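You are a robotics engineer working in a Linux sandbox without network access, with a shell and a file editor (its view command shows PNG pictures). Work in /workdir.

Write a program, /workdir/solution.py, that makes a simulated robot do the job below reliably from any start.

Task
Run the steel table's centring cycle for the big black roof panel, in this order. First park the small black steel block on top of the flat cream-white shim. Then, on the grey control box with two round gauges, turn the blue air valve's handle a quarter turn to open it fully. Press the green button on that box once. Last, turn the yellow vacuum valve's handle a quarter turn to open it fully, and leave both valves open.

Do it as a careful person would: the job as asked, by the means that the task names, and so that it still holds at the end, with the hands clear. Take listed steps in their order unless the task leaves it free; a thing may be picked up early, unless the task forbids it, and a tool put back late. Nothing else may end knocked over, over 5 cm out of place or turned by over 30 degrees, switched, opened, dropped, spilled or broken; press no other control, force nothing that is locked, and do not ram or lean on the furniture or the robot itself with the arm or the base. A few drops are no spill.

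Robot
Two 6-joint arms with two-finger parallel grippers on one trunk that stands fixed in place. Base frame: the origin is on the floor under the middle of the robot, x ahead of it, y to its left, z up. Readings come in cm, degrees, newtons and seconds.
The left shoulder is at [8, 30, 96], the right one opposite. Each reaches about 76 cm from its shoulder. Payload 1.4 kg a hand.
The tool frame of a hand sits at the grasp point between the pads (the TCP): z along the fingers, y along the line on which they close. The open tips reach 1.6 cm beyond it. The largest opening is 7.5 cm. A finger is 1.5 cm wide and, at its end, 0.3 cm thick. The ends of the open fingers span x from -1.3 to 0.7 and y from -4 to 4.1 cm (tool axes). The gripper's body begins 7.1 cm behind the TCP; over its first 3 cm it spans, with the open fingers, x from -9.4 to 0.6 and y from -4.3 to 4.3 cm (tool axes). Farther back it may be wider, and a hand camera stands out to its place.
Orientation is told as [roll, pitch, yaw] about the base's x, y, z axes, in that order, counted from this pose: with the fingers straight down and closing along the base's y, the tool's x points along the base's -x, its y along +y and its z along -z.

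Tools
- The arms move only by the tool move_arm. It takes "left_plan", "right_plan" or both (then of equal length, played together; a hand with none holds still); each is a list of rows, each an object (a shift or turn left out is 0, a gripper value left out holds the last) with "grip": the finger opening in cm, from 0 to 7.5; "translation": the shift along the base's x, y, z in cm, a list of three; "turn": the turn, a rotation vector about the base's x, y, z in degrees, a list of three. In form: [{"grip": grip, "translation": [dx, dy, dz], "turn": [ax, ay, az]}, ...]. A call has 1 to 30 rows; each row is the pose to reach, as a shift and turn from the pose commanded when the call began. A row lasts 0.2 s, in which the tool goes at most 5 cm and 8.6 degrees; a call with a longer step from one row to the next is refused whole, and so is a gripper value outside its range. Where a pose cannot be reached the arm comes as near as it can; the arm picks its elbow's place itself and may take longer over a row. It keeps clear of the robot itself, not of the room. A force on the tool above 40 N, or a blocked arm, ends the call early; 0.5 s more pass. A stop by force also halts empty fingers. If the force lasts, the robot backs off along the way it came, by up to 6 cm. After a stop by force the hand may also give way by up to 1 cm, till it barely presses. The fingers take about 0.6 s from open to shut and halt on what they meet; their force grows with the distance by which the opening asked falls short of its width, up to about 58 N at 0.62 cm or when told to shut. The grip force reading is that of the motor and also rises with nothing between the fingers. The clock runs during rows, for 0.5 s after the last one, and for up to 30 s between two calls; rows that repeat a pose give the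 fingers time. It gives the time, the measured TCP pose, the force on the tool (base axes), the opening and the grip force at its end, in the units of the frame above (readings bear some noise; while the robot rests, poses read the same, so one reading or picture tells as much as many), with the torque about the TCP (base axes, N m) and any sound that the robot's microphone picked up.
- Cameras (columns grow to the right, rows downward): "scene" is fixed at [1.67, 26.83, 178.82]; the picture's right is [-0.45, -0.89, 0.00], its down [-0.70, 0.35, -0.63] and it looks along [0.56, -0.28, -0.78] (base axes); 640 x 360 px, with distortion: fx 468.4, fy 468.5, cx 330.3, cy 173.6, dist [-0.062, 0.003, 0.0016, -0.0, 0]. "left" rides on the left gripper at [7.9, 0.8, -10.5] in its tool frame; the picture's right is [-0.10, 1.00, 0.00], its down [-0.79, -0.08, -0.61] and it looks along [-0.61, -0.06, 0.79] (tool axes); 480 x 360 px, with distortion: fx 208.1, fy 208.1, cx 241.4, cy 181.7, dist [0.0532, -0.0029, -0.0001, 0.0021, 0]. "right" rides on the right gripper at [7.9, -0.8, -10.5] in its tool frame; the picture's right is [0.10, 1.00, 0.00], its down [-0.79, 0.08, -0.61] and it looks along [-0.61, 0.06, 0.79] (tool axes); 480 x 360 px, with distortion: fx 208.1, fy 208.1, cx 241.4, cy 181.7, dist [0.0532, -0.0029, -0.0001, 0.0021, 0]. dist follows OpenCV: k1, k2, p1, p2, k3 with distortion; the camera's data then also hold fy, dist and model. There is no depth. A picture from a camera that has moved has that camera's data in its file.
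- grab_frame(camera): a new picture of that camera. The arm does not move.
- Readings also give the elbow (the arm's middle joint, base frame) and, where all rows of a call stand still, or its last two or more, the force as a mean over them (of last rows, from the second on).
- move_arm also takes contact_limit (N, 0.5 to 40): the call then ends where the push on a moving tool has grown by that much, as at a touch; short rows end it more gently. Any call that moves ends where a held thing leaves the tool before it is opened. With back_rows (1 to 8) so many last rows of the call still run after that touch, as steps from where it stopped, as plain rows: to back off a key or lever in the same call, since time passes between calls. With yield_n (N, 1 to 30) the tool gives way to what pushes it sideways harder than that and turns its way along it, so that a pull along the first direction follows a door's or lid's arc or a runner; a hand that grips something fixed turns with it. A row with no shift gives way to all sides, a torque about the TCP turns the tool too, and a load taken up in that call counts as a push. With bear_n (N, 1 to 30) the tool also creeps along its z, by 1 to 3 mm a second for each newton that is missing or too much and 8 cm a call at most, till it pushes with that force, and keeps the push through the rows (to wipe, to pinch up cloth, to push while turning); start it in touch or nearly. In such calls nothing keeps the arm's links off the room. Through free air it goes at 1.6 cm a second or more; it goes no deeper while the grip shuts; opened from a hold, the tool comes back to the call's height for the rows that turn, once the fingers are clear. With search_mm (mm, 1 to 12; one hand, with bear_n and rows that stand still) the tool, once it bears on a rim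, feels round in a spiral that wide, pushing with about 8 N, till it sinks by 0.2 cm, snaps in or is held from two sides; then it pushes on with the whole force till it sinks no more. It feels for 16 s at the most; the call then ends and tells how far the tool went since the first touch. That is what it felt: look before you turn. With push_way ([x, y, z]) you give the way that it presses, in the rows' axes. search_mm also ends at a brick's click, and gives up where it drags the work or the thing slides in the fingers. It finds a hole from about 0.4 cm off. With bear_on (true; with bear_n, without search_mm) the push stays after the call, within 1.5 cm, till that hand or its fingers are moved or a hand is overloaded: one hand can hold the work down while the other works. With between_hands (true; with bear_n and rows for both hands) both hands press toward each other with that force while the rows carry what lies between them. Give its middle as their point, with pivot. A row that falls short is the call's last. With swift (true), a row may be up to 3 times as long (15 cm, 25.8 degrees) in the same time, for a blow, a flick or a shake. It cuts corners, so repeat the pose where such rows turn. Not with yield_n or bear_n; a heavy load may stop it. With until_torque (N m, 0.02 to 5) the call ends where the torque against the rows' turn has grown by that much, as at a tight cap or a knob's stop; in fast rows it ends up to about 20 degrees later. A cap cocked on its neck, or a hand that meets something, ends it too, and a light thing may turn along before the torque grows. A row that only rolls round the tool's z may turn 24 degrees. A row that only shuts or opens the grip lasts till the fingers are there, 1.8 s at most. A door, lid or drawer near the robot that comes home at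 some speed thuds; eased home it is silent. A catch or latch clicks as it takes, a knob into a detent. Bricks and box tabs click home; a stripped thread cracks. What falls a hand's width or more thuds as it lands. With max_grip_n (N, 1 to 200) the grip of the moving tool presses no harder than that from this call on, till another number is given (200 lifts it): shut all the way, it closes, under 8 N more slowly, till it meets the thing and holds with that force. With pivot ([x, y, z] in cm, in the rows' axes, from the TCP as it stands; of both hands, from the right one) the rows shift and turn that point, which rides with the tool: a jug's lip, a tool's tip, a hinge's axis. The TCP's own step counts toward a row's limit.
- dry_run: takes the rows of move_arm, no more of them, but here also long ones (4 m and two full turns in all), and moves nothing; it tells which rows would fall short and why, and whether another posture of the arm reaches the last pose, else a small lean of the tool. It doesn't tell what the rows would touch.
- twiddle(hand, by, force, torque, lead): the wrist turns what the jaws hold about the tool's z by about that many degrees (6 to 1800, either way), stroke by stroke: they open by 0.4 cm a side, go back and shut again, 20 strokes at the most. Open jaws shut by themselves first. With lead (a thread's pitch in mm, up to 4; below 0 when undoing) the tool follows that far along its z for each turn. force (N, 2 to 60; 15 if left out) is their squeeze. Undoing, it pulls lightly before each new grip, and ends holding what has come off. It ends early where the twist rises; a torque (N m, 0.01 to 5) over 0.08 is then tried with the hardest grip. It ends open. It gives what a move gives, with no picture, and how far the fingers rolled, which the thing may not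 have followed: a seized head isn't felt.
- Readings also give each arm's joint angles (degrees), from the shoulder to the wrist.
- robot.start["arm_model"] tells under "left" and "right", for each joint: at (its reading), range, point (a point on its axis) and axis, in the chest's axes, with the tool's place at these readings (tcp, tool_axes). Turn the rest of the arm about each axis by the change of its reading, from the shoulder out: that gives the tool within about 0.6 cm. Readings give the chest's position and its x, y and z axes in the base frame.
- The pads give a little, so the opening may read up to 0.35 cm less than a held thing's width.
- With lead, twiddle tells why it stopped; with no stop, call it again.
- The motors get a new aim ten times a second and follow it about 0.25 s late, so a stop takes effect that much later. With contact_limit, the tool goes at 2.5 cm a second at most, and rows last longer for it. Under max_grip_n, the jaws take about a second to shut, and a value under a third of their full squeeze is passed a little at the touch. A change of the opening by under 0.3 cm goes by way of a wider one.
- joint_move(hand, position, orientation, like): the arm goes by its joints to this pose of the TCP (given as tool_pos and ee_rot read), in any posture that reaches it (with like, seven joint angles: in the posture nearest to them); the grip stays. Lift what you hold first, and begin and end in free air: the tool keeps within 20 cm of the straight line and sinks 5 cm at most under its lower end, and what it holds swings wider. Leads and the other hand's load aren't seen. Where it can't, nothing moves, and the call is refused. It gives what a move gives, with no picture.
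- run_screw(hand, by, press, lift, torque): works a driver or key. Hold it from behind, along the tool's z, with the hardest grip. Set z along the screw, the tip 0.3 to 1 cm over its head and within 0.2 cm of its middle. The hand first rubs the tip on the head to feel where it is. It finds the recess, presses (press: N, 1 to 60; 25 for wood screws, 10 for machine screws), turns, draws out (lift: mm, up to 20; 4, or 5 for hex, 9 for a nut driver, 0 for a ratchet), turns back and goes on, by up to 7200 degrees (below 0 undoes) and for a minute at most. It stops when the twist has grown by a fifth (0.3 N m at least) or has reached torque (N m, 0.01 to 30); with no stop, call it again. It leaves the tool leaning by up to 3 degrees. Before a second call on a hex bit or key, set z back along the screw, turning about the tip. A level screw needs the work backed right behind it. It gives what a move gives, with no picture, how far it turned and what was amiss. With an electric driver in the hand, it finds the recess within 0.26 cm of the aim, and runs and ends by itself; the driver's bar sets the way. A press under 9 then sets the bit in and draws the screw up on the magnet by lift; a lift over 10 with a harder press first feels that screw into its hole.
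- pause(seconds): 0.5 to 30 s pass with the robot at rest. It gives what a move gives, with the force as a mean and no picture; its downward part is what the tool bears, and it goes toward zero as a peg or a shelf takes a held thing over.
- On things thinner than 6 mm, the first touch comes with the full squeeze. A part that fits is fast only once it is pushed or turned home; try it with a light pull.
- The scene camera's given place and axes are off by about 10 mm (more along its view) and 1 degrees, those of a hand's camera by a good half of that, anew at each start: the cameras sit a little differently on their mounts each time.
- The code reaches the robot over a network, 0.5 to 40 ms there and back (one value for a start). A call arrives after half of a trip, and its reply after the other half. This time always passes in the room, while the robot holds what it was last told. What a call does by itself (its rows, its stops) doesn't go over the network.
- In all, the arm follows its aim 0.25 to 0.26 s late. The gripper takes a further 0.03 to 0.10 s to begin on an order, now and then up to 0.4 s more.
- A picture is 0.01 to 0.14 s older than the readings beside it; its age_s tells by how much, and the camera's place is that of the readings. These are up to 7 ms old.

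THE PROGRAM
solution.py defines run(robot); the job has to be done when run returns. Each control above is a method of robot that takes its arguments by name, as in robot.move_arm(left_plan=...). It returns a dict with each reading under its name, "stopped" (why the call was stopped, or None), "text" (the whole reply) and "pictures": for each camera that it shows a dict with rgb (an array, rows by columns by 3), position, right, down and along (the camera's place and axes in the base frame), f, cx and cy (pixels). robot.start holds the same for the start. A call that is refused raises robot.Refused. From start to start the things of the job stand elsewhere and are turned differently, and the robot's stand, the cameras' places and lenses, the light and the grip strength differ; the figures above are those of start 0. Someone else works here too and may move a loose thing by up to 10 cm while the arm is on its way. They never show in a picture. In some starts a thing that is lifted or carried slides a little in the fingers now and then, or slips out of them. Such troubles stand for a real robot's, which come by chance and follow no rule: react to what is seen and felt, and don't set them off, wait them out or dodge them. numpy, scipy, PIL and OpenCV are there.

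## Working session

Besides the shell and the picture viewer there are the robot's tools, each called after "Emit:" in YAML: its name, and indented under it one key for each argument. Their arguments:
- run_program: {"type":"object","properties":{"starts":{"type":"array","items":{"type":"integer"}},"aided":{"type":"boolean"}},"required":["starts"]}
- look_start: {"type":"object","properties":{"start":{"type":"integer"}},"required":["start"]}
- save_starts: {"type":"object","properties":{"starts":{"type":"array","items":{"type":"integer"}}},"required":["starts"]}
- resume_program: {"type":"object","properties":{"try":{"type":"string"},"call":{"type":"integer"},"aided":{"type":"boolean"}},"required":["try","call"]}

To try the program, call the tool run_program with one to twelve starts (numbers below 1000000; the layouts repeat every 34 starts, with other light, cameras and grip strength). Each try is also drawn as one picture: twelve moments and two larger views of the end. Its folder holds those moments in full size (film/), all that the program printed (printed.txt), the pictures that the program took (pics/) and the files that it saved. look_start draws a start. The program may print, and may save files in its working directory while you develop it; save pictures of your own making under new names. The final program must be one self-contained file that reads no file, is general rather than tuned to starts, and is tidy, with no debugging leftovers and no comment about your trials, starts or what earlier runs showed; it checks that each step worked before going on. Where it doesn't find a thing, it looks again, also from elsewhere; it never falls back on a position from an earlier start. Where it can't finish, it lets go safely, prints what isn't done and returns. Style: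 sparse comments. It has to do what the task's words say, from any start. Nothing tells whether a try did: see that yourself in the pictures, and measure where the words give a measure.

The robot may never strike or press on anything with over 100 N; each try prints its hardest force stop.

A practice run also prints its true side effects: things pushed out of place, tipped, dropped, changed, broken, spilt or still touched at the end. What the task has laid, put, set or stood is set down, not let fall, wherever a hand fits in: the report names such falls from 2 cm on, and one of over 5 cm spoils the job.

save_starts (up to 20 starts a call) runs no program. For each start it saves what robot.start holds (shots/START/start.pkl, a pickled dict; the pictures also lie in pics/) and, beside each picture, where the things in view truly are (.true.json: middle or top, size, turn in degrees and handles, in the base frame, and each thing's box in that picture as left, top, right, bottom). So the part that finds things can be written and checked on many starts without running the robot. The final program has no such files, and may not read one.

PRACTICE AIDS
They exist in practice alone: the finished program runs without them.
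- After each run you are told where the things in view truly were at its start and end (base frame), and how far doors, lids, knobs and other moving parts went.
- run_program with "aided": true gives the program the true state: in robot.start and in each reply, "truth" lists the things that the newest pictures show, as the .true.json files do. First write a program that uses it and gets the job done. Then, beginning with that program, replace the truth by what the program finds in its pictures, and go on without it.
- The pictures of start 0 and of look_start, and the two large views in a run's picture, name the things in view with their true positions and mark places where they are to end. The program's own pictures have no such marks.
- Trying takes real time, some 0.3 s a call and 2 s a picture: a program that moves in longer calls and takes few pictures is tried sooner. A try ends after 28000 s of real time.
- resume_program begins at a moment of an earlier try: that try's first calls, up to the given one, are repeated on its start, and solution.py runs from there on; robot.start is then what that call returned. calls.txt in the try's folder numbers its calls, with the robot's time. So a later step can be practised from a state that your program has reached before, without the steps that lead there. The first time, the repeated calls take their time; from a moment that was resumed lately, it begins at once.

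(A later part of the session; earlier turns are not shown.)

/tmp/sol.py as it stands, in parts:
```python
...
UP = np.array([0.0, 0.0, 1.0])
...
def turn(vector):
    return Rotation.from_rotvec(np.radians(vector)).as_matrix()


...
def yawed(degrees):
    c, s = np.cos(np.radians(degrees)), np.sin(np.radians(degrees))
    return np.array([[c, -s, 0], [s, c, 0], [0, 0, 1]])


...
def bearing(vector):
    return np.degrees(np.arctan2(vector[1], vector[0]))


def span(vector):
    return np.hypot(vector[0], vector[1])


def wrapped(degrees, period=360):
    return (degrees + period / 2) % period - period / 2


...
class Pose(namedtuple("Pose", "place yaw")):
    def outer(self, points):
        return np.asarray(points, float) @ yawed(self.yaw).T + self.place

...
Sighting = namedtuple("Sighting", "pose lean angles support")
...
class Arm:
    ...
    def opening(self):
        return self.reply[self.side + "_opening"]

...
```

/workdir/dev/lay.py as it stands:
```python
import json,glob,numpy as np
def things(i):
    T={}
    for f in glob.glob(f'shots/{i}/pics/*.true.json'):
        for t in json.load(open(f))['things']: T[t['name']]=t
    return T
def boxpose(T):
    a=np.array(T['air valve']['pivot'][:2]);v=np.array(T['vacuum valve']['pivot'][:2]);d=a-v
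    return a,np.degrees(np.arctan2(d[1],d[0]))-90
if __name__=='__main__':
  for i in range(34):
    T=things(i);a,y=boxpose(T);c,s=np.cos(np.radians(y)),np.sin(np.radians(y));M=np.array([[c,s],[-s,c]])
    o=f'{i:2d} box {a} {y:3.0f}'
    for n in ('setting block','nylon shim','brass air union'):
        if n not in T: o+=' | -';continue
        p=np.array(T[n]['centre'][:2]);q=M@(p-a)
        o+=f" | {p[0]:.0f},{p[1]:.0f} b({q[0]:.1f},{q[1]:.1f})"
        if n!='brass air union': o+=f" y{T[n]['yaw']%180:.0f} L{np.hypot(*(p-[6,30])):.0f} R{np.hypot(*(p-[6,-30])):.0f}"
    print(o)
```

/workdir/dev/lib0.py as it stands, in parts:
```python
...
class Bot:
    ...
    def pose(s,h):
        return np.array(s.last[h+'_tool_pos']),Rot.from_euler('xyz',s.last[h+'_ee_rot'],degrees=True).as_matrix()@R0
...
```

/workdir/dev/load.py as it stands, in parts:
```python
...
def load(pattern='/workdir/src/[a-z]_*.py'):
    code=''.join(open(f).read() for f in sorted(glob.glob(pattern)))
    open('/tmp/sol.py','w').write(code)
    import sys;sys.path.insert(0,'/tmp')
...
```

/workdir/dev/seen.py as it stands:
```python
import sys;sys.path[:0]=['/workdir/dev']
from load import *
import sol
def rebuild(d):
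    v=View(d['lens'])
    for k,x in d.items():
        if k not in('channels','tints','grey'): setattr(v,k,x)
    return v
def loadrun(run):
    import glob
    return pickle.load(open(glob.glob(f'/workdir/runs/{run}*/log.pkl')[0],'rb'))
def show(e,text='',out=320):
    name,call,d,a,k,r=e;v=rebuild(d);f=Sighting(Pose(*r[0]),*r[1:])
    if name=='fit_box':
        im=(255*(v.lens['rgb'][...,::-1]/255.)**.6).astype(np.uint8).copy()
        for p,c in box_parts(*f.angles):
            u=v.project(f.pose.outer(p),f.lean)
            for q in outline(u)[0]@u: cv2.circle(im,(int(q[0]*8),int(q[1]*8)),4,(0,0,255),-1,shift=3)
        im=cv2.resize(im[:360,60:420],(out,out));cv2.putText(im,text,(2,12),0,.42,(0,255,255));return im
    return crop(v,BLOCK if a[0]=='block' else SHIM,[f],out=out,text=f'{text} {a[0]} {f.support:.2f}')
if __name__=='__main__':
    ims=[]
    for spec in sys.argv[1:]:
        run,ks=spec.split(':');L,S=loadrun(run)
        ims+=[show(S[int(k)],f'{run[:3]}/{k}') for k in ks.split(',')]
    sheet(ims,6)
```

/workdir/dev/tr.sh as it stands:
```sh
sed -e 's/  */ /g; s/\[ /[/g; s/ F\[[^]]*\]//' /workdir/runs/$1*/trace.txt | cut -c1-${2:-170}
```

```bash
cd /workdir && cat > /tmp/h.py <<'E'
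import pickle,glob
for i in [30,64,98,132,166]+list(range(34,50)):
    s=pickle.load(open(f'shots/{i}/start.pkl','rb'))
    print(i,i%34,[(k,int(p['rgb'].mean()),round(float((p['rgb'].min(2)>250).mean()),2)) for k,p in s['pictures'].items()],s['right_tool_pos'],s['left_tool_pos'])
E
python3 /tmp/h.py
```

```text
30 30 [('scene', 87, 0.02), ('right', 189, 0.3), ('left', 80, 0.0)] [39.74, -30.03, 88.34] [39.78, 29.93, 88.45]
64 30 [('scene', 80, 0.01), ('right', 72, 0.0), ('left', 71, 0.0)] [39.74, -30.03, 88.33] [39.74, 30.09, 88.45]
98 30 [('scene', 62, 0.0), ('right', 93, 0.0), ('left', 85, 0.01)] [39.73, -29.74, 88.28] [39.77, 30.15, 88.45]
132 30 [('scene', 80, 0.0), ('right', 64, 0.0), ('left', 58, 0.0)] [39.75, -30.01, 88.36] [39.81, 29.94, 88.47]
166 30 [('scene', 75, 0.0), ('right', 78, 0.0), ('left', 80, 0.01)] [39.7, -29.98, 88.36] [39.74, 29.99, 88.41]
34 0 [('scene', 81, 0.0), ('right', 91, 0.01), ('left', 79, 0.0)] [39.84, -30.0, 88.45] [30.77, 30.03, 88.52]
35 1 [('scene', 82, 0.01), ('right', 77, 0.0), ('left', 73, 0.0)] [39.38, -29.77, 88.41] [30.76, 30.02, 88.54]
36 2 [('scene', 78, 0.0), ('right', 37, 0.0), ('left', 69, 0.0)] [39.85, -29.97, 88.42] [30.56, 30.04, 88.47]
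37 3 [('scene', 80, 0.01), ('right', 63, 0.0), ('left', 70, 0.0)] [39.78, -29.97, 88.49] [30.68, 30.08, 88.57]
38 4 [('scene', 81, 0.0), ('right', 71, 0.0), ('left', 79, 0.01)] [39.44, -30.28, 88.43] [30.66, 30.23, 88.51]
39 5 [('scene', 76, 0.0), ('right', 65, 0.0), ('left', 65, 0.0)] [39.7, -29.96, 88.45] [30.58, 30.23, 88.53]
40 6 [('scene', 79, 0.0), ('right', 82, 0.0), ('left', 61, 0.0)] [39.71, -29.87, 88.45] [30.56, 29.77, 88.5]
41 7 [('scene', 80, 0.0), ('right', 79, 0.0), ('left', 76, 0.01)] [39.64, -30.27, 88.48] [30.53, 29.83, 88.65]
42 8 [('scene', 91, 0.01), ('right', 83, 0.0), ('left', 90, 0.01)] [39.81, -30.33, 88.45] [39.65, 30.15, 88.54]
43 9 [('scene', 100, 0.0), ('right', 98, 0.01), ('left', 94, 0.0)] [39.77, -30.04, 88.46] [30.62, 30.03, 88.52]
44 10 [('scene', 79, 0.01), ('right', 71, 0.0), ('left', 70, 0.0)] [39.83, -30.2, 88.47] [39.86, 30.07, 88.64]
45 11 [('scene', 94, 0.01), ('right', 72, 0.0), ('left', 87, 0.0)] [39.82, -29.93, 88.45] [30.72, 29.91, 88.51]
46 12 [('scene', 96, 0.01), ('right', 80, 0.0), ('left', 83, 0.0)] [39.75, -29.75, 88.45] [30.84, 30.0, 88.52]
47 13 [('scene', 78, 0.01), ('right', 74, 0.0), ('left', 72, 0.0)] [39.75, -30.06, 88.42] [39.84, 30.07, 88.61]
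48 14 [('scene', 86, 0.0), ('right', 82, 0.0), ('left', 82, 0.0)] [39.82, -29.95, 88.46] [30.29, 30.02, 89.03]
49 15 [('scene', 75, 0.0), ('right', 83, 0.0), ('left', 65, 0.0)] [39.76, -29.72, 88.46] [30.64, 30.15, 88.52]
```

```bash
cd /workdir && F='TRUTH \(green\|red\|white\|gauge\|air\|vac\|cent\)'; sh dev/tr.sh 009_start27 150 | grep -v "$F" | sed -n '8,200p' | sed 's/ rot\[[^]]*\]//' ; echo; sh dev/tr.sh 009_start31 150 | grep -v "$F" | sed 's/ rot\[[^]]*\]//' | sed -n '8,75p'
```

```text
 see 2 box [60.85 24.2 89.7 ] -0.1 lean [-0.28 -0.55 0.02] [-0.23 0.63] [0.93 0.97 0.78 0.81 0.79 0.78 0.79 0.8 0.66]
> survey block shim
 #3 r t7 pos[37.55 0.58 112.26] lag[-0.09 0.18 -0.26] sl0.8 o7.49 
 see 3 box [60.38 23.65 90.38] 0.0 lean [-0.91 1.24 -2.26] [1.17 -0.56] [0.95 0.96 0.87 0.86 0.91 0.69 0.88 0.87 0.87]
 #5 r t11 pos[40.83 -16.62 111.67] lag[-0.25 -0.16 0.33] sl5.4 o7.49 
 see 4 block [64.73 -18.27 90.24] 81.3 lean [-1.16 0.61 -2.25] [] 0.69
 see 5 block [46.06 -16.82 90.08] 90.1 lean [-1.2 1.25 -2.26] [] 0.28
 see 6 block [48.25 7.47 90.05] -0.3 lean [-0.55 1.29 -2.3 ] [] 0.34
 see 7 shim [65.18 3.72 89.92] 166.5 lean [-0.84 0.03 -2.34] [] 0.75
 see 8 shim [46.62 0.68 90.82] 2.3 lean [-1.52 3.42 -2.26] [] 0.34
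 see 9 shim [61.17 -12.89 90.59] 91.5 lean [-1.2 2.53 -2.24] [] 0.27
< survey None
> plan
< plan right (Hold(foot=array([0.88, 0. , 1.91]), yaw=90, tilt=50), -90, True) clutter [array([17.14, -32.01, 0.9 ])]
> pick right 
 #7 r t29 pos[61.37 -17.56 105.1 ] lag[0.49 -0.27 -0.1 ] sl3.1 o7.49 
 #8 r t30 pos[61.92 -17.61 98.51] lag[-0.06 -0.22 0.77] sl5.8 o7.49 
 see 10 block [64.62 -18.33 90.44] 78.3 lean [-0.03 -0.08 -2.25] [] 0.72
 #10 r t35 pos[62.9 -17.88 96.15] lag[0.34 -0.16 -0.31] sl6.2 o6.0 
 see 11 block [63.96 -18.22 90.43] 80.7 lean [0.06 4.42 -2.23] [] 0.66
 #12 r t38 pos[63.01 -18.01 96.12] lag[0.41 -0.22 -0.28] sl6.2 o6.0 
 #13 r t39 pos[63.49 -18.19 92.88] lag[-0. -0.1 -0.83] sl7.5 o6.0 
 #14 r t40 pos[63.17 -18.14 92.06] lag[-0.1 -0.03 -0.56] sl8.0 o6.0 
 TRUTH setting block ([64.0, -18.2, 91.2], -100.0, 0)
 #15 r t42 pos[63.18 -18.15 92.07] lag[-0.11 -0.02 -0.57] sl8.0 o3.99 
< pick Hold(foot=array([0.77, 0. , 1.65]), yaw=90, tilt=50)
> carry right 
 TRUTH setting block ([63.1, -18.4, 92.7], -100.0, 4)
 #16 r t44 pos[62.34 -18.4 93.67] lag[0.84 0.25 2.4 ] sl6.6 o3.98 
 TRUTH setting block ([63.2, 1.7, 94.7], -57.0, 0)
 #17 r t47 pos[62.54 1.52 95.84] lag[0.71 0.55 1.55] sl1.4 o3.98 
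 TRUTH setting block ([63.1, 1.6, 93.5], -57.0, 1)
 #18 r t48 pos[62.39 1.44 94.58] lag[0.86 0.63 1.95] sl1.7 o3.98 
> check_hold right 
 see 12 block [63.75 2.07 92.83] 109.3 lean [0.88 2.96 -1.9 ] [] 0.65
< hold [0.77 0. 1.65] -> [0.32 -0. 2.21]
 see 13 shim [65.53 4.69 90.06] -13.5 lean [-2.51 1.99 -2.22] [] 0.68
 TRUTH setting block ([64.1, 3.5, 93.3], -56.0, 0)
 #20 r t52 pos[63.46 3.29 94.4 ] lag[0.69 0.59 1.6 ] sl0.4 o3.98 
 #21 r t52 pos[63.44 3.3 94.44] lag[0.7 0.64 1.56] sl0.4 o3.98 
 TRUTH setting block ([64.2, 3.6, 93.4], -56.0, 0)
 #22 r t53 pos[63.6 3.46 94.47] lag[0.56 0.53 1.53] sl0.2 o3.98 
 #23 r t54 pos[63.61 3.47 94.5 ] lag[0.49 0.46 1.5 ] sl0.2 o3.98 
 TRUTH setting block ([64.1, 3.6, 93.3], -56.0, 0)
 #24 r t55 pos[63.54 3.4 94.41] lag[0.58 0.51 1.59] sl0.2 o3.98 
 #25 r t56 pos[63.53 3.41 94.44] lag[0.59 0.5 1.56] sl0.2 o3.98 
> check_hold right 
 see 14 block [64.73 4.16 92.72] 119.1 lean [0.51 3.54 -2.11] [] 0.7
< hold [0.32 -0. 2.21] -> [0.38 -0. 2.15]
 see 15 shim [65.34 4.38 90.28] 167.4 lean [-2.46 1.68 -2.28] [] 0.62
> set_down right 
 TRUTH setting block ([64.3, 3.6, 92.3], -56.0, 1)
 #27 r t59 pos[63.65 3.48 93.44] lag[0.88 0.46 1.5 ] sl0.3 o3.98 
 TRUTH setting block ([64.4, 3.7, 92.3], -56.0, 1)
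 #28 r t60 pos[63.84 3.45 93.46] lag[0.81 0.35 1.48] sl0.2 o3.98 
 TRUTH setting block ([64.5, 3.8, 92.3], -56.0, 0)
 #29 r t61 pos[64.04 3.41 93.44] lag[0.62 0.33 1.5 ] sl0.1 o3.98 
 TRUTH setting block ([64.8, 3.9, 92.1], -56.0, 0)
 #30 r t62 pos[64.24 3.56 93.18] lag[0.42 0.18 1.21] sl0.3 o3.98 
 TRUTH setting block ([65.0, 4.1, 92.1], -56.0, 1)
 TRUTH nylon shim ([63.7, 3.4, 90.4], -14.0, 0)
 #31 r t63 pos[64.5 3.7 93.18] lag[0.16 0.04 0.66] sl0.4 o3.98 
 TRUTH setting block ([65.1, 4.1, 92.1], -56.0, 2)
 TRUTH nylon shim ([63.8, 3.5, 90.4], -14.0, 0)
 #32 r t64 pos[64.62 3.72 93.21] lag[0.04 0.02 0.08] sl0.6 o3.98 
 TRUTH setting block ([65.3, 4.2, 92.1], -56.0, 3)
 TRUTH nylon shim ([64.0, 3.6, 90.4], -14.0, 0)
 #33 r t64 pos[64.77 3.79 93.18] lag[-0.11 -0.05 -0.44] sl0.7 o3.98 
 TRUTH setting block ([65.4, 4.3, 92.0], -56.0, 0)
 #34 r t66 pos[64.66 3.76 93.18] lag[0. -0.02 0.06] sl0.7 o5.98 
 #35 r t67 pos[63.71 3.21 95.34] lag[-0.09 -0.01 1.34] sl0.7 o5.98 
 #36 r t68 pos[62.64 2.56 99.22] lag[-0.18 -0.15 0.46] sl0.7 o7.47 
< set_down None
< carry True
> parked right
 see 16 block [65.12 5.52 91.23] 138.6 lean [-2.29 1.31 -2.23] [] 0.3
 see 17 block [69.89 8.98 89.48] 35.2 lean [0.37 1.95 -2.18] [] 0.44
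 see 18 block [61.74 8.14 90.06] 172.2 lean [-0.79 1.37 -2.26] [] 0.23
< parked False [-3.44 -5.48 -0.8 ]
> plan
! plan the block or the shim is out of reach
> recover
 #38 r t74 pos[60.02 0.76 104.08] lag[-0.12 -0.27 0.92] sl1.0 o7.47 
< recover None
 #39 r t77 pos[32.4 -29.94 104.95] lag[-0.4 0.12 0.05] sl8.7 o7.47 

 see 2 box [66.83 -20.71 89.42] -44.7 lean [-0.1 -0.45 -0.03] [0.19 0.86] [0.95 0.96 0.9 0.91 0.83 0.86 0.9 0.88 0.9 ]
> survey block shim
 #3 r t9 pos[41.09 -24.35 112.08] lag[0. 0.06 -0.08] sl5.3 o7.5 
 see 3 box [66.66 -18.99 90.14] -44.9 lean [-2.38 1.44 0.77] [0.35 -1. ] [0.77 0.94 0.87 0.88 0.75 0.87 0.79 0.79 0.88]
 #5 r t12 pos[27.24 -36.69 112.24] lag[-0.27 0.04 -0.24] sl3.9 o7.5 
 see 4 block [47.16 -39.85 89.75] 47.6 lean [-2.01 1.68 0.71] [] 0.67
 see 5 block [47.4 -21.56 90.12] 44.4 lean [-1.9 0.77 0.82] [] 0.34
 see 6 block [61.11 -35.23 89.94] 133.8 lean [-1.79 0.6 0.74] [] 0.32
 see 7 shim [55.83 -44.23 89.68] 132.6 lean [-3.48 0.64 0.83] [] 0.75
 see 8 shim [40.66 -26.25 90.24] 44.5 lean [-2. 3.12 0.78] [] 0.3
 see 9 shim [42.11 -48.43 90.2 ] 41.6 lean [-2.59 1.71 0.76] [] 0.2
< survey None
> plan
< plan right (Hold(foot=array([0.79, 0. , 1.77]), yaw=90, tilt=30), -90, True) clutter []
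> pick right 
 #7 r t28 pos[45.44 -38.35 104.96] lag[0.09 -0.01 0.04] sl7.0 o7.5 
 #8 r t29 pos[45.58 -38.35 98.73] lag[-0.05 -0.01 0.34] sl10.9 o7.5 
 see 10 block [46.79 -39.51 89.98] 46.7 lean [-2.18 1.64 0.78] [] 0.66
 #10 r t35 pos[46.36 -38.8 95.93] lag[-0.08 -0.23 -0.52] sl12.3 o6.0 
 see 11 block [46.73 -39.74 89.95] 47.1 lean [-2.95 1.23 0.76] [] 0.66
 #12 r t38 pos[46.34 -39.72 95.7 ] lag[0.16 -0.11 -0.29] sl12.2 o6.0 
 #13 r t38 pos[46.42 -39.67 95.39] lag[0.32 -0.04 0.02] sl12.2 o6.0 
 #14 r t40 pos[46.95 -39.63 92.49] lag[-0.04 -0.01 -0.58] sl13.8 o6.0 
 #15 r t41 pos[46.74 -39.7 91.98] lag[-0.2 0.09 -0.68] sl14.1 o6.0 
 TRUTH setting block ([46.0, -39.3, 91.3], -133.0, 0)
 #16 r t42 pos[46.6 -39.86 91.93] lag[-0.06 0.25 -0.63] sl14.3 o3.97 
< pick Hold(foot=array([1.01, 0. , 1.7 ]), yaw=90, tilt=30)
> carry right 
 TRUTH setting block ([45.3, -39.0, 93.9], -133.0, 3)
 #17 r t44 pos[46. -39.67 94.62] lag[0.6 -0.19 1.31] sl12.2 o3.97 
 TRUTH setting block ([53.0, -45.1, 94.9], -66.0, 2)
 #18 r t47 pos[53.68 -45.27 95.77] lag[0.5 -0.18 0.65] sl3.4 o3.97 
 TRUTH setting block ([53.2, -45.2, 94.4], -66.0, 2)
 #19 r t48 pos[53.82 -45.33 95.38] lag[0.36 -0.12 0.39] sl3.5 o3.97 
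> check_hold right 
 see 12 block [53.6 -45.38 93.42] 112.9 lean [-1.83 1.63 0.81] [] 0.53
< hold [1.01 0. 1.7 ] -> [1.11 -0. 1.64]
 see 13 shim [55.87 -41.92 88.85] 38.5 lean [-2.43 3.04 0.78] [] 0.3
 see 14 shim [53.58 -42.17 89.63] 130.4 lean [-2.75 3.69 0.83] [] 0.66
 see 15 shim [54.66 -46.44 89.39] 46.1 lean [-4.76 2.96 0.75] [] 0.28
 see 16 shim [64.17 -46.6 89.75] 2.9 lean [-2.89 0.64 0.78] [] 0.32
 TRUTH setting block ([53.1, -45.2, 94.4], -66.0, 2)
 #21 r t56 pos[53.78 -45.35 95.27] lag[0.4 -0.1 0.5] sl3.5 o3.97 
 TRUTH setting block ([50.7, -43.7, 92.9], -63.0, 3)
 #22 r t57 pos[51.44 -43.6 93.78] lag[0.47 0.21 1.33] sl6.0 o3.97 
 TRUTH setting block ([50.6, -43.6, 93.3], -63.0, 3)
 #23 r t58 pos[51.33 -43.51 94.19] lag[0.58 0.12 1.75] sl5.8 o3.97 
> check_hold right 
 see 17 block [51.17 -43.57 92.22] 117.7 lean [-3.26 0.45 0.74] [] 0.65
< hold [1.11 -0. 1.64] -> [1.07 0. 1.68]
 see 18 shim [53.11 -42.91 88.86] 26.7 lean [-1.73 1.59 0.76] [] 0.09
 see 19 shim [61.18 -45.92 90.67] 10.5 lean [-2.88 2.76 0.78] [] 0.43
 see 20 shim [48.89 -40.88 90.36] 43.2 lean [-2.22 1.6 0.77] [] 0.33
 see 21 shim [51.4 -47.05 89.64] 33.9 lean [-2.19 1.22 0.8 ] [] 0.26
 TRUTH setting block ([50.7, -43.6, 93.3], -63.0, 3)
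 #25 r t65 pos[51.36 -43.52 94.28] lag[0.55 0.13 1.66] sl5.8 o3.97 
 TRUTH setting block ([58.1, -44.2, 95.6], -116.0, 1)
 #26 r t68 pos[58.9 -44.65 96.52] lag[0.56 -0.06 0.79] sl1.7 o3.97 
 TRUTH setting block ([58.0, -44.2, 94.3], -116.0, 1)
 #27 r t68 pos[58.84 -44.65 95.33] lag[0.62 -0.06 1.12] sl2.1 o3.97 
> check_hold right 
 see 22 block [58.88 -44.59 93.28] 62.4 lean [-0.13 2. 0.86] [] 0.33
< hold [1.07 0. 1.68] -> [0.96 -0. 1.82]
 see 23 shim [62.2 -46.12 90.56] 46.4 lean [-2.29 1.16 0.74] [] -0.0
 see 24 shim [53.4 -42.62 90.27] 130.9 lean [-2.73 1.99 0.84] [] 0.88
 see 25 shim [55.4 -38.67 90.72] 140.9 lean [-2.47 1.52 0.8 ] [] 0.35
 see 26 shim [63.15 -39.45 90.38] 1.8 lean [-4.48 1.01 0.73] [] 0.29
 #29 r t76 pos[58.83 -44.63 95.28] lag[0.63 -0.08 1.17] sl2.0 o3.97 
```

```bash
cd /workdir && python3 dev/seen.py 009_start31:7,13,14,18,19,24 009_start27:7,11,13,15,16,17; cat > /tmp/h.py <<'E'
import sys;sys.path[:0]=['/workdir/dev']
from seen import *
L,S=loadrun('009_start31')
print(L[6][0],L[6][2].keys())
for t in L[6][2]['truth']: print(t)
print({k:v for k,v in L[6][2]['pictures']['right'].items() if k!='rgb'})
E
python3 /tmp/h.py
```

```text
grab_frame dict_keys(['stopped', 'text', 'taken', 'truth', 'pictures'])
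{'name': 'setting block', 'centre': [46.2, -39.1, 91.2], 'size': [4.0, 3.0, 2.5], 'yaw': -133.0, 'tilt': 0, 'foot_top_z': [90.0, 92.5]}
{'name': 'nylon shim', 'centre': [52.9, -42.3, 90.4], 'size': [5.0, 3.0, 0.8], 'yaw': -49.0, 'tilt': 0, 'foot_top_z': [90.0, 90.8]}
{'name': 'air valve', 'centre': [65.2, -17.8, 98.7], 'handles': [[64.0, -16.6, 98.9]], 'moves': 'turns', 'axis': [0.0, 0.0, 1.0], 'pivot': [66.5, -19.1, 96.3], 'now': 0.0, 'shut_open': [0.0, 90.0]}
{'name': 'green centre button', 'centre': [59.8, -10.3, 96.9], 'handles': [[59.8, -10.3, 97.3]], 'moves': 'slides', 'axis': [0.0, 0.0, -1.0], 'now': -0.0, 'shut_open': [0.0, 0.4]}
{'name': 'vacuum valve', 'centre': [58.4, -24.5, 98.7], 'handles': [[57.3, -23.3, 98.9]], 'moves': 'turns', 'axis': [0.0, 0.0, 1.0], 'pivot': [59.8, -25.8, 96.3], 'now': 0.0, 'shut_open': [0.0, 90.0]}
{'name': 'white feed button', 'centre': [52.7, -17.3, 96.9], 'handles': [[52.7, -17.3, 97.3]], 'moves': 'slides', 'axis': [0.0, 0.0, -1.0], 'now': -0.0, 'shut_open': [0.0, 0.4]}
{'name': 'red release button', 'centre': [56.2, -13.8, 96.9], 'handles': [[56.2, -13.8, 97.3]], 'moves': 'slides', 'axis': [0.0, 0.0, -1.0], 'now': -0.0, 'shut_open': [0.0, 0.4]}
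{'name': 'brass air union', 'centre': [57.2, -54.3, 90.9], 'size': [3.6, 2.0, 1.7], 'yaw': -45.0, 'tilt': 0, 'foot_top_z': [90.0, 91.7]}
{'name': 'centring pusher', 'centre': [40.6, -72.1, 94.3], 'moves': 'slides', 'axis': [0.71, -0.71, 0.0], 'now': 0.0, 'shut_open': [0.0, 4.5]}
{'position': array([ 15.2 , -33.66, 116.57]), 'right': array([ 0.24,  0.97, -0.01]), 'down': array([ 0.31, -0.07,  0.95]), 'along': array([ 0.92, -0.23, -0.32]), 'f': 208.1, 'cx': 241.4, 'cy': 181.7, 'fy': 208.1, 'dist': array([ 0.05, -0.  , -0.  ,  0.  ,  0.  ]), 'model': 'radial', 'age_s': 0.024}
```

View /workdir/v/a.png

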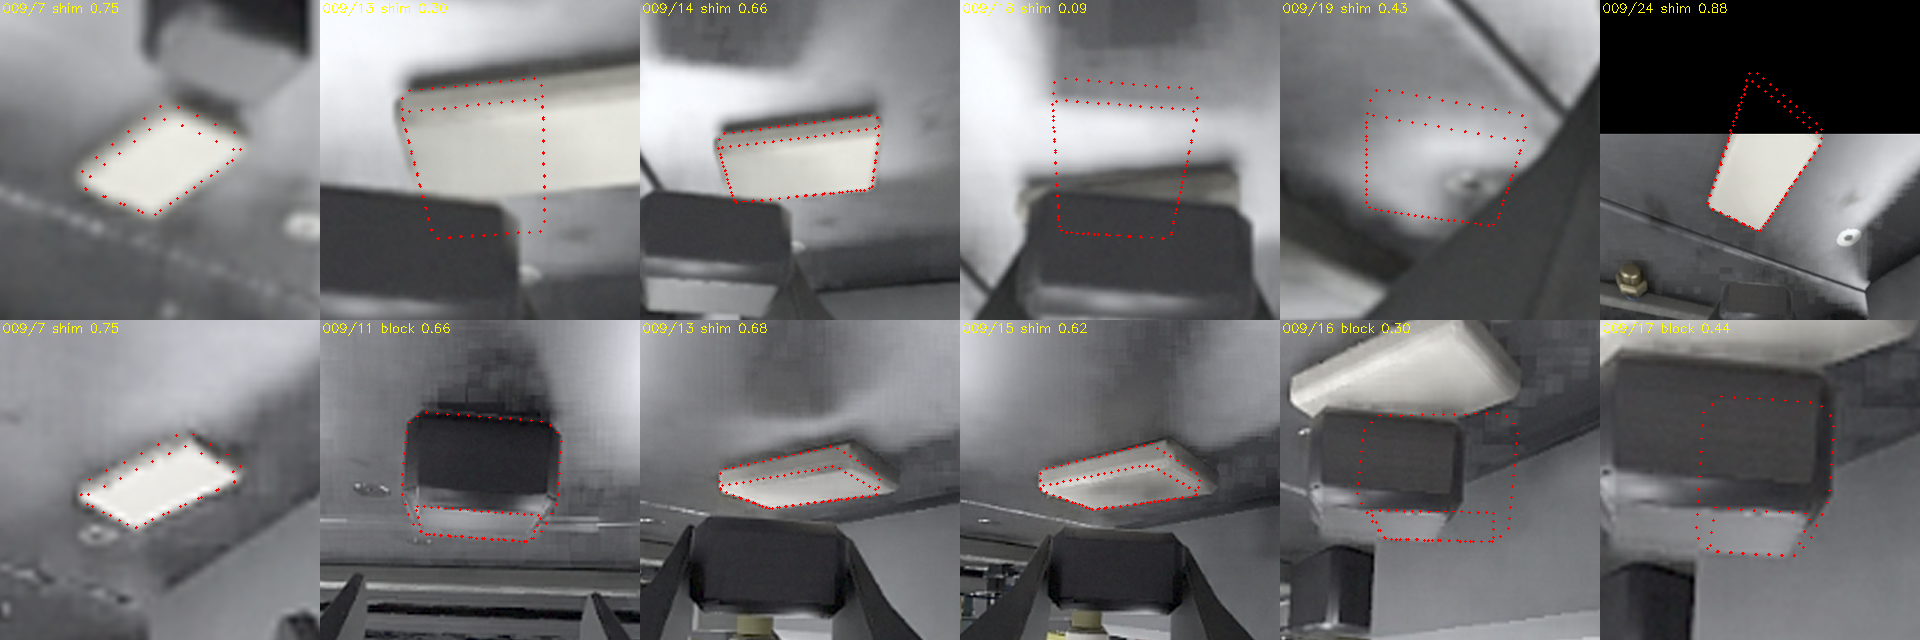

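```bash
cd /workdir && cat > dev/truecam.py <<'E'
import sys;sys.path[:0]=['/workdir/dev']
from seen import *
from lay import boxpose
NAME={'block':'setting block','shim':'nylon shim'}
def states(L):
    T={};out=[];last=None
    for n,kw,r in L:
        for t in r.get('truth',[]): T[t['name']]=t
        if 'clock' in r: last=r
        out.append((dict(T),last))
    return out
def true_pose(T,name):
    if name=='box':
        a,y=boxpose(T);return Pose(np.r_[a,90.],y)
    t=T[NAME[name]];return Pose(np.array(t['centre'])-UP*(1.2 if name=='block' else .4)-(UP*.05 if name=='block' and t['centre'][2]>91.25 else 0),t['yaw'])
if __name__=='__main__':
  for run in sys.argv[1:]:
    L,S=loadrun(run);ST=states(L);rows=[]
    for k,(name,call,d,a,kw,r) in enumerate(S):
        if 'tool' not in d: continue
        T,rep=ST[call];th='box' if name=='fit_box' else a[0]
        f=Sighting(Pose(*r[0]),*r[1:]);tp=true_pose(T,th)
        side=list(L[call][2]['pictures'])[0]
        if np.mean(f.support)>.5 and span(f.pose.place-tp.place)<4 and abs(wrapped(f.pose.yaw-tp.yaw,180))<12: rows.append((k,side,th,d,f,tp,rep))
    for side in ('left','right'):
        R=[r for r in rows if r[1]==side]
        held=[r[5].place-r[4].pose.place for r in R if r[2]=='block' and 2.5<r[6][side+'_opening']<4.3]
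        near=[r[5].outer([-4,-4,8])-r[4].pose.outer([-4,-4,8]) for r in R if r[2]=='box' and r[6][side+'_opening']<1]
        if not held and not near: continue
        dd=np.median(held or near,0);print(run,side,'d',dd,'held',np.std(held,0) if held else '', 'near',np.median(near,0) if near else '',np.std(near,0) if near else '')
        for k,_,th,d,f,tp,rep in R:
            if th=='block' and 2.5<rep[side+'_opening']<4.3: continue
            c=np.array([-4,-4,8]) if th=='box' else UP*(1.25 if th=='block' else .6)
            piv=d['pivot'];obs=turn(f.lean).T@(f.pose.outer(c)-piv);eye=d['place']-piv;tr=tp.outer(c)-dd-piv
            from scipy.optimize import least_squares
            def res(l):
                p=turn(l).T@tr-eye;o=obs-eye
                return np.r_[(p/np.linalg.norm(p)-o/np.linalg.norm(o))*1000,(l-d['lean'])*.05]
            l=least_squares(res,d['lean']).x;h=bearing(d['tool'][:,1])-90
            rng=np.linalg.norm(obs-eye)-np.linalg.norm(turn(l).T@tr-eye)
            print(f"  {k:3d} {th:5s} head{wrapped(h):4.0f} tilt{np.degrees(np.arccos(-d['tool'][2,2])):3.0f} o{rep[side+'_opening']:.0f} dist{np.linalg.norm(obs-eye):3.0f} need(head frame)",yawed(-h)@l,'prior',yawed(-h)@d['lean'],'fit',yawed(-h)@f.lean,f'range err {rng:.2f}')
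E
python3 dev/truecam.py 008_start0 009_start13 009_start27 009_start28 009_start31 | sed 's/  */ /g; s/\[ /[/g' | head -100
```

```text
008_start0 left d [-0.09 0.48 -0.85] held near [-0.09 0.48 -0.85] [0.08 0.15 0.13]
 23 box head -11 tilt 32 o8 dist 36 need(head frame) [-0.35 2.99 -0.57] prior [0. 0. 0.] fit [0.15 3.99 -1.06] range err 0.27
 24 box head -12 tilt 42 o0 dist 24 need(head frame) [0.63 4.07 -0.43] prior [0.14 3.99 -1.06] fit [0.57 4.06 -1.03] range err 0.02
 26 box head -11 tilt 42 o0 dist 23 need(head frame) [0.77 4.01 -0.43] prior [0.03 4.11 -1.31] fit [0.52 4.06 -1.08] range err -0.03
 27 box head -6 tilt 28 o0 dist 22 need(head frame) [-0.42 3.08 -2.75] prior [0.83 4.01 -1.08] fit [0.31 4.06 -1.24] range err 0.11
 28 box head -6 tilt 28 o0 dist 21 need(head frame) [-0.76 2.82 -3.03] prior [0.32 4.06 -1.24] fit [0.08 4.03 -1.39] range err 0.03
 29 box head -11 tilt 42 o0 dist 23 need(head frame) [0.4 4.59 -0.58] prior [-0.25 4.02 -1.39] fit [0.4 4.14 -1.23] range err -0.04
 31 box head -12 tilt 42 o0 dist 23 need(head frame) [0.12 4.23 -1.42] prior [0.89 4.15 -0.44] fit [0.6 4.18 -1.21] range err -0.05
008_start0 right d [-0.09 -1.04 -0.5 ] held [0.04 0.1 0.05] near 
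 3 box head 43 tilt 32 o8 dist 44 need(head frame) [0.28 3.95 1.16] prior [0. 0. 0.] fit [-0.77 3.84 0.91] range err -0.97
 4 block head 20 tilt 35 o8 dist 37 need(head frame) [0.52 3. 2.77] prior [-2.19 3.25 0.91] fit [-2.59 3.05 0.97] range err 0.24
 7 shim head 20 tilt 35 o8 dist 38 need(head frame) [0.49 2.69 2.51] prior [-2.19 3.25 0.91] fit [-1.42 2.35 0.91] range err 0.25
 10 block head -19 tilt 30 o8 dist 20 need(head frame) [6.11 6.6 3.8 ] prior [-3.76 1.11 0.91] fit [-2.59 1.46 0.93] range err 0.13
 11 block head -20 tilt 32 o5 dist 17 need(head frame) [9.96 10.04 3.41] prior [-3.77 1.07 0.91] fit [-2.88 1.42 0.92] range err -0.07
 13 shim head 70 tilt 33 o3 dist 20 need(head frame) [2.63 1.19 1.25] prior [1.06 3.77 0.91] fit [1.83 5.3 0.97] range err 1.03
 19 block head 71 tilt 33 o7 dist 19 need(head frame) [2.65 0.85 1.5 ] prior [1.1 3.76 0.91] fit [1.81 1.56 0.95] range err -0.16
 22 block head 71 tilt 33 o7 dist 19 need(head frame) [2.6 0.82 1.48] prior [1.1 3.76 0.91] fit [1.66 1.52 1.02] range err -0.14
009_start13 right d [-0.4 -0.46 -0.26] held [0.08 0.11 0.07] near 
 3 box head 43 tilt 32 o8 dist 50 need(head frame) [-0.01 -0.22 -0.05] prior [0. 0. 0.] fit [0.57 0.61 -1.52] range err -0.77
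 4 block head 24 tilt 32 o8 dist 41 need(head frame) [1.17 -0.8 0.06] prior [0.34 0.76 -1.52] fit [-0.51 0.77 -1.61] range err 0.28
 7 shim head 24 tilt 32 o8 dist 46 need(head frame) [1.42 -0.6 -0.09] prior [0.34 0.76 -1.52] fit [0.01 0.17 -1.62] range err 0.86
 10 block head 2 tilt 50 o8 dist 19 need(head frame) [4.85 -0.34 0.52] prior [0.02 0.83 -1.52] fit [0.76 -0.5 -1.51] range err 0.51
 11 block head 0 tilt 50 o5 dist 16 need(head frame) [4.82 -4.32 -0.88] prior [0. 0.83 -1.52] fit [1.31 -1.45 -1.51] range err 0.72
 13 shim head 13 tilt 50 o3 dist 19 need(head frame) [2.52 1.85 0.79] prior [0.19 0.81 -1.52] fit [1.21 0.58 -1.5 ] range err 1.69
009_start27 right d [-0.63 -0.56 -0.67] held [0. 0. 0.] near 
 3 box head 44 tilt 33 o7 dist 42 need(head frame) [-1.04 0.32 -2.11] prior [0. 0. 0.] fit [0.2 1.53 -2.26] range err -0.60
 4 block head 23 tilt 33 o7 dist 42 need(head frame) [0.01 0.06 -1.13] prior [-0.35 1.5 -2.26] fit [-0.83 1.01 -2.25] range err 0.39
 7 shim head 23 tilt 33 o7 dist 50 need(head frame) [0.47 0.19 -1.71] prior [-0.35 1.5 -2.26] fit [-0.76 0.36 -2.34] range err 0.89
 10 block head -6 tilt 50 o7 dist 17 need(head frame) [6.54 -1.8 0.63] prior [-1.04 1.14 -2.26] fit [-0.02 -0.09 -2.25] range err 0.33
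 11 block head -9 tilt 51 o6 dist 14 need(head frame) [9.85 -3.13 1.27] prior [-1.09 1.09 -2.26] fit [-0.63 4.38 -2.23] range err 0.04
 13 shim head 36 tilt 51 o4 dist 17 need(head frame) [2.2 1.11 -0.37] prior [-0. 1.54 -2.26] fit [-0.86 3.09 -2.22] range err 1.65
 15 shim head 37 tilt 51 o4 dist 15 need(head frame) [4.53 1.44 -0.98] prior [0.01 1.54 -2.26] fit [-0.97 2.82 -2.28] range err 1.29
009_start28 right d [-0.87 -0.55 0.84] held [0.08 0.03 0.07] near [-0.55 0.33 1.02] [0.23 0.17 0.13]
 3 box head 9 tilt 32 o8 dist 40 need(head frame) [-0.04 -5.41 -0.96] prior [0. 0. 0.] fit [2.68 -4.13 -5.05] range err -0.48
 4 block head -13 tilt 30 o8 dist 39 need(head frame) [3.1 -5.69 -4.11] prior [4.03 -2.83 -5.05] fit [2.98 -3.92 -5.08] range err 0.45
 7 shim head -13 tilt 30 o8 dist 49 need(head frame) [4.16 -5.05 -5.35] prior [4.03 -2.83 -5.05] fit [3.53 -5.12 -4.88] range err 1.78
 10 block head 7 tilt 26 o8 dist 21 need(head frame) [-1.29 -1.87 -6.65] prior [2.83 -4.03 -5.05] fit [1.56 -4.54 -5.01] range err -0.00
 11 block head 8 tilt 27 o5 dist 17 need(head frame) [-4.41 -1.49 -5.69] prior [2.73 -4.1 -5.05] fit [0.96 -4.26 -4.93] range err -0.08
 13 shim head 23 tilt 24 o3 dist 18 need(head frame) [0.81 -5.42 -5.34] prior [1.61 -4.65 -5.05] fit [1.28 -1.74 -5.09] range err 0.92
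 15 shim head 23 tilt 24 o3 dist 16 need(head frame) [3.04 -5.64 -5.06] prior [1.61 -4.65 -5.05] fit [1.63 -0.65 -5.11] range err 0.01
 17 shim head 23 tilt 24 o3 dist 16 need(head frame) [2.72 -7.59 -4.81] prior [1.61 -4.65 -5.05] fit [2.4 -2.16 -5.05] range err 0.01
 21 box head 16 tilt 33 o0 dist 27 need(head frame) [4.44 -5.4 -2.19] prior [2.12 -4.44 -5.05] fit [2.4 -3.75 -4.03] range err -0.38
 22 box head -11 tilt 51 o0 dist 16 need(head frame) [10.7 -20.68 9.98] prior [3.86 -2.23 -4.03] fit [5.8 -3.25 -2.97] range err 3.35
 23 box head 13 tilt 32 o0 dist 25 need(head frame) [5.52 -5.14 -0.95] prior [3.94 -5.36 -2.97] fit [2.53 -3.91 -4.04] range err -0.45
 24 box head 23 tilt 45 o0 dist 16 need(head frame) [4.66 -8.81 8.01] prior [1.82 -4.29 -4.04] fit [3.14 -3.21 -3.82] range err 1.98
 25 box head 24 tilt 46 o0 dist 16 need(head frame) [3.92 -8.74 14.93] prior [3.13 -3.23 -3.82] fit [3.33 -3.7 -3.66] range err 2.92
 26 box head 14 tilt 35 o0 dist 25 need(head frame) [6.06 -5.69 -1.11] prior [3.87 -3.13 -3.66] fit [2.76 -3.85 -3.89] range err -0.31
 27 box head -27 tilt 42 o0 dist 18 need(head frame) [16.68 -2.11 -1.69] prior [4.62 -1.02 -3.89] fit [6.48 -3.59 -3.5 ] range err 0.02
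 28 box head 13 tilt 31 o0 dist 26 need(head frame) [3.77 -5.34 -1.8 ] prior [2.57 -6.95 -3.5 ] fit [2.3 -3.82 -4.39] range err -0.46
009_start31 right d [-0.42 0.12 -0.26] held [0.08 0.09 0.04] near 
 3 box head 9 tilt 32 o8 dist 38 need(head frame) [-0.73 1.49 -0.88] prior [0. 0. 0.] fit [-2.14 1.78 0.77] range err -0.10
 4 block head -19 tilt 34 o8 dist 42 need(head frame) [-1.92 1.02 1.61] prior [-2.72 0.6 0.77] fit [-2.44 0.95 0.71] range err 0.80
 7 shim head -19 tilt 34 o8 dist 50 need(head frame) [-1.93 1.32 1.88] prior [-2.72 0.6 0.77] fit [-3.5 -0.5 0.83] range err 2.63
 10 block head -43 tilt 29 o8 dist 19 need(head frame) [-1.89 -0.13 0.94] prior [-2.72 -0.57 0.77] fit [-2.72 -0.28 0.78] range err 0.41
 11 block head -43 tilt 30 o6 dist 16 need(head frame) [0.8 -1.21 1.14] prior [-2.72 -0.6 0.77] fit [-2.99 -1.14 0.76] range err 0.54
 14 shim head 24 tilt 31 o4 dist 17 need(head frame) [-0.31 0.96 0.17] prior [-1.61 2.27 0.77] fit [-1.04 4.49 0.83] range err 0.87
 24 shim head -26 tilt 31 o4 dist 12 need(head frame) [-2.63 8.95 -0.04] prior [-2.77 0.23 0.77] fit [-3.33 0.58 0.84] range err -0.99
 59 block head 24 tilt 32 o7 dist 20 need(head frame) [-0.82 1.17 1.07] prior [-1.6 2.28 0.77] fit [-0.96 2.69 0.77] range err 0.25
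 60 block head 24 tilt 32 o7 dist 20 need(head frame) [-0.82 1.15 1.06] prior [-1.6 2.28 0.77] fit [-0.98 2.68 0.78] range err 0.23
 63 block head 30 tilt 32 o6 dist 16 need(head frame) [-1.26 -0.34 0.78] prior [-1.34 2.44 0.77] fit [-0.81 3.26 0.79] range err 0.11
 64 block head 30 tilt 32 o6 dist 16 need(head frame) [-1.3 -0.34 0.78] prior [-1.34 2.44 0.77] fit [-0.97 3.11 0.78] range err 0.11
 86 shim head -41 tilt 27 o4 dist 24 need(head frame) [-1.5 0.2 4.8] prior [-2.74 -0.5 0.77] fit [-3.57 0.74 0.71] range err 1.45
```

```bash
cd /workdir && python3 dev/seen.py 009_start28:21,22,24,25,27,28; F='TRUTH \(green\|red\|white\|gauge\|cent\)'; sh dev/tr.sh 009_start28 175 | grep -v "$F" | sed 's/ rot\[[^]]*\]//' | sed -n '/parked True/,$p' | awk 'NR<=62'
```

```text
< parked True [0.48 -0.18 0.82]
 #31 r t75 pos[49.98 -38.64 105.52] lag[0.13 -0.05 -0.52] sl1.9 o7.47 
 #32 r t76 pos[51.7 -21.58 104.91] lag[0.33 0.19 0.11] sl4.5 o0.01 
 see 21 box [66.97 -19.26 89.01] -44.8 lean [3.36 -2.93 -4.03] [-0.06 -1.11] [0.82 0.93 0.84 0.82 0.77 0.68 0.93 0.94 0.94]
> push_handle right air valve
 #34 r t78 pos[60.54 -14.2 104.64] lag[0.64 0.37 0.36] sl0.7 o0.01 
 #35 r t79 pos[63.13 -14.58 102.85] lag[0.47 0.1 -0.97] sl0.9 o0.01 
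 see 22 box [67.54 -19.7 88.98] -44.8 lean [5.07 -4.31 -2.97] [-0.5 0. ] [0.92 0.81 0.91 0.83 0.51 0.46 0.69 0. 0. ]
 #37 r t81 pos[62.98 -14.51 100.76] lag[0.11 0.11 0.12] sl1.7 o0.01 
 #38 r t82 pos[63.07 -14.53 101.86] lag[0.02 0.13 0.02] sl1.3 o0.01 
 #39 r t83 pos[62.72 -14.57 101.13] lag[-0.07 0.19 0.75] sl1.6 o0.01 
 #40 r t84 pos[65.31 -15.96 97.71] lag[0.61 0. 0.69] sl0.2 o0.01 
 #41 r t85 pos[65.87 -15.84 97.68] lag[0.08 -0.19 0.72] sl0.1 o0.01 
 #42 r t86 pos[66.55 -15.74 99.39] lag[-0.58 -0.47 -0.99] sl0.2 o0.01 
 #43 r t87 pos[66.81 -15.68 98.78] lag[-0.32 -0.69 -1.38] sl0.2 o0.01 
 #44 r t88 pos[67.49 -15.53 98.85] lag[-0.46 -0.98 -2.45] sl0.2 o0.01 
 #45 r t89 pos[68.71 -15.13 100.9 ] lag[-1.68 -1.38 -5.5 ] sl0.5 o0.01 
 TRUTH air valve 0.1
 #46 r t90 pos[69.1 -15.01 103.45] lag[-3.58 -2.07 -9.03] sl2.0 o0.01 
 TRUTH air valve 5.3
 #47 r t92 pos[67.21 -15.77 98.73] lag[-3.42 -2.06 -6.05] sl4.5 o0.01 
 TRUTH air valve 11.6
 #48 r t93 pos[66.41 -16.16 98.02] lag[-3.49 -1.38 -5.67] sl5.1 o0.01 
 TRUTH air valve 19.6
 #49 r t94 pos[65.66 -16.12 97.95] lag[-3.55 -0.72 -5.6 ] sl5.5 o0.01 
 TRUTH air valve 29.2
 #50 r t95 pos[63.77 -16.1 95.96] lag[-2.61 -0.25 -3.61] sl6.3 o0.01 
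 TRUTH air valve 29.3
 #51 r t96 pos[63.09 -16.32 96. ] lag[-2.65 -0.61 -3.14] sl6.9 o0.01 
 TRUTH air valve 30.4
 #52 r t97 pos[62.28 -16.74 96.05] lag[-2.27 -1.07 -2.7 ] sl7.5 o0.01 
 TRUTH air valve 31.7
 #53 r t98 pos[61.95 -16.95 96.04] lag[-1.91 -2.01 -2.21] sl7.7 o0.01 
 TRUTH air valve 37.2
 #54 r t99 pos[61.72 -17.49 96.09] lag[-1.42 -2.69 -1.78] sl7.7 o0.01 
 TRUTH air valve 47.4
 #55 r t100 pos[61.62 -18.45 96.14] lag[-0.93 -2.89 -1.36] sl7.6 o0.01 
 TRUTH air valve 60.9
 #56 r t102 pos[61.62 -19.6 96.19] lag[-0.49 -2.76 -0.96] sl7.4 o0.01 
 TRUTH air valve 74.6
 #57 r t103 pos[61.83 -20.67 96.26] lag[-0.06 -2.56 -0.6 ] sl6.9 o0.01 
 TRUTH air valve 82.2
 #58 r t104 pos[62.06 -21.21 96.29] lag[0.39 -2.41 -0.21] sl6.3 o0.01 
 TRUTH air valve 90.0
 #59 r t104 pos[62.35 -21.66 96.37] lag[0.84 -2.25 0.12] sl5.6 o0.01 
 #60 r t105 pos[62.37 -21.68 96.44] lag[1.57 -2.44 0.43] sl4.9 o0.01 
 #61 r t106 pos[62.39 -21.72 96.54] lag[2.29 -2.6 0.69] sl4.1 o0.01 
 #62 r t108 pos[62.08 -20.27 96.84] lag[0.08 0.13 0.8 ] sl4.8 o0.01 
 #63 r t109 pos[62.32 -20.17 102.22] lag[-0.16 0.03 -0.08] sl2.5 o0.01 
< push_handle True
 #64 r t110 pos[62.28 -20.24 105.84] lag[-0.12 0.1 -0.84] sl1.0 o0.01 
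 #65 r t112 pos[52.69 -21.46 103.88] lag[-0.02 -0.2 1.12] sl3.9 o0.01 
 #66 r t112 pos[52.68 -21.59 103.93] lag[-0.01 -0.07 1.05] sl3.9 o0.01 
 see 23 box [67.03 -19.48 89.1 ] -44.8 lean [3.36 -3.23 -4.04] [90.65 -0.74] [0.92 0.93 0.79 0.79 0.72 0.66 0.93 0.97 0.93]
> press_button
 #68 r t114 pos[59.08 -11.29 105.31] lag[0.36 0.32 -0.31] sl1.9 o0.01 
 #69 r t115 pos[59.43 -11.19 100.11] lag[0.01 0.22 0.99] sl4.1 o0.01 
 see 24 box [67.46 -19.31 88.99] -44.8 lean [4.15 -1.71 -3.82] [94.28 -0.06] [0.75 0.2 0.87 0.9 0.07 0. 0.89 0.95 0.3 ]
 #71 r t116 pos[59.91 -10.81 99.72] lag[-0.02 0.24 -0.04] sl4.5 o0.01 
 see 25 box [67.4 -19.33 88.8 ] -44.8 lean [4.53 -2.07 -3.66] [94.93 0. ] [0.7 0. 0.91 0.91 0.05 0. 0.88 0.92 0.2 ]
 #73 r t120 pos[60.17 -10.55 97.32] lag[-0.38 -0.02 -0.76] sl6.0 o0.01 click, click
 #74 r t121 pos[60.25 -10.48 97.17] lag[-0.46 -0.09 -1.01] sl6.2 o0.01 
```

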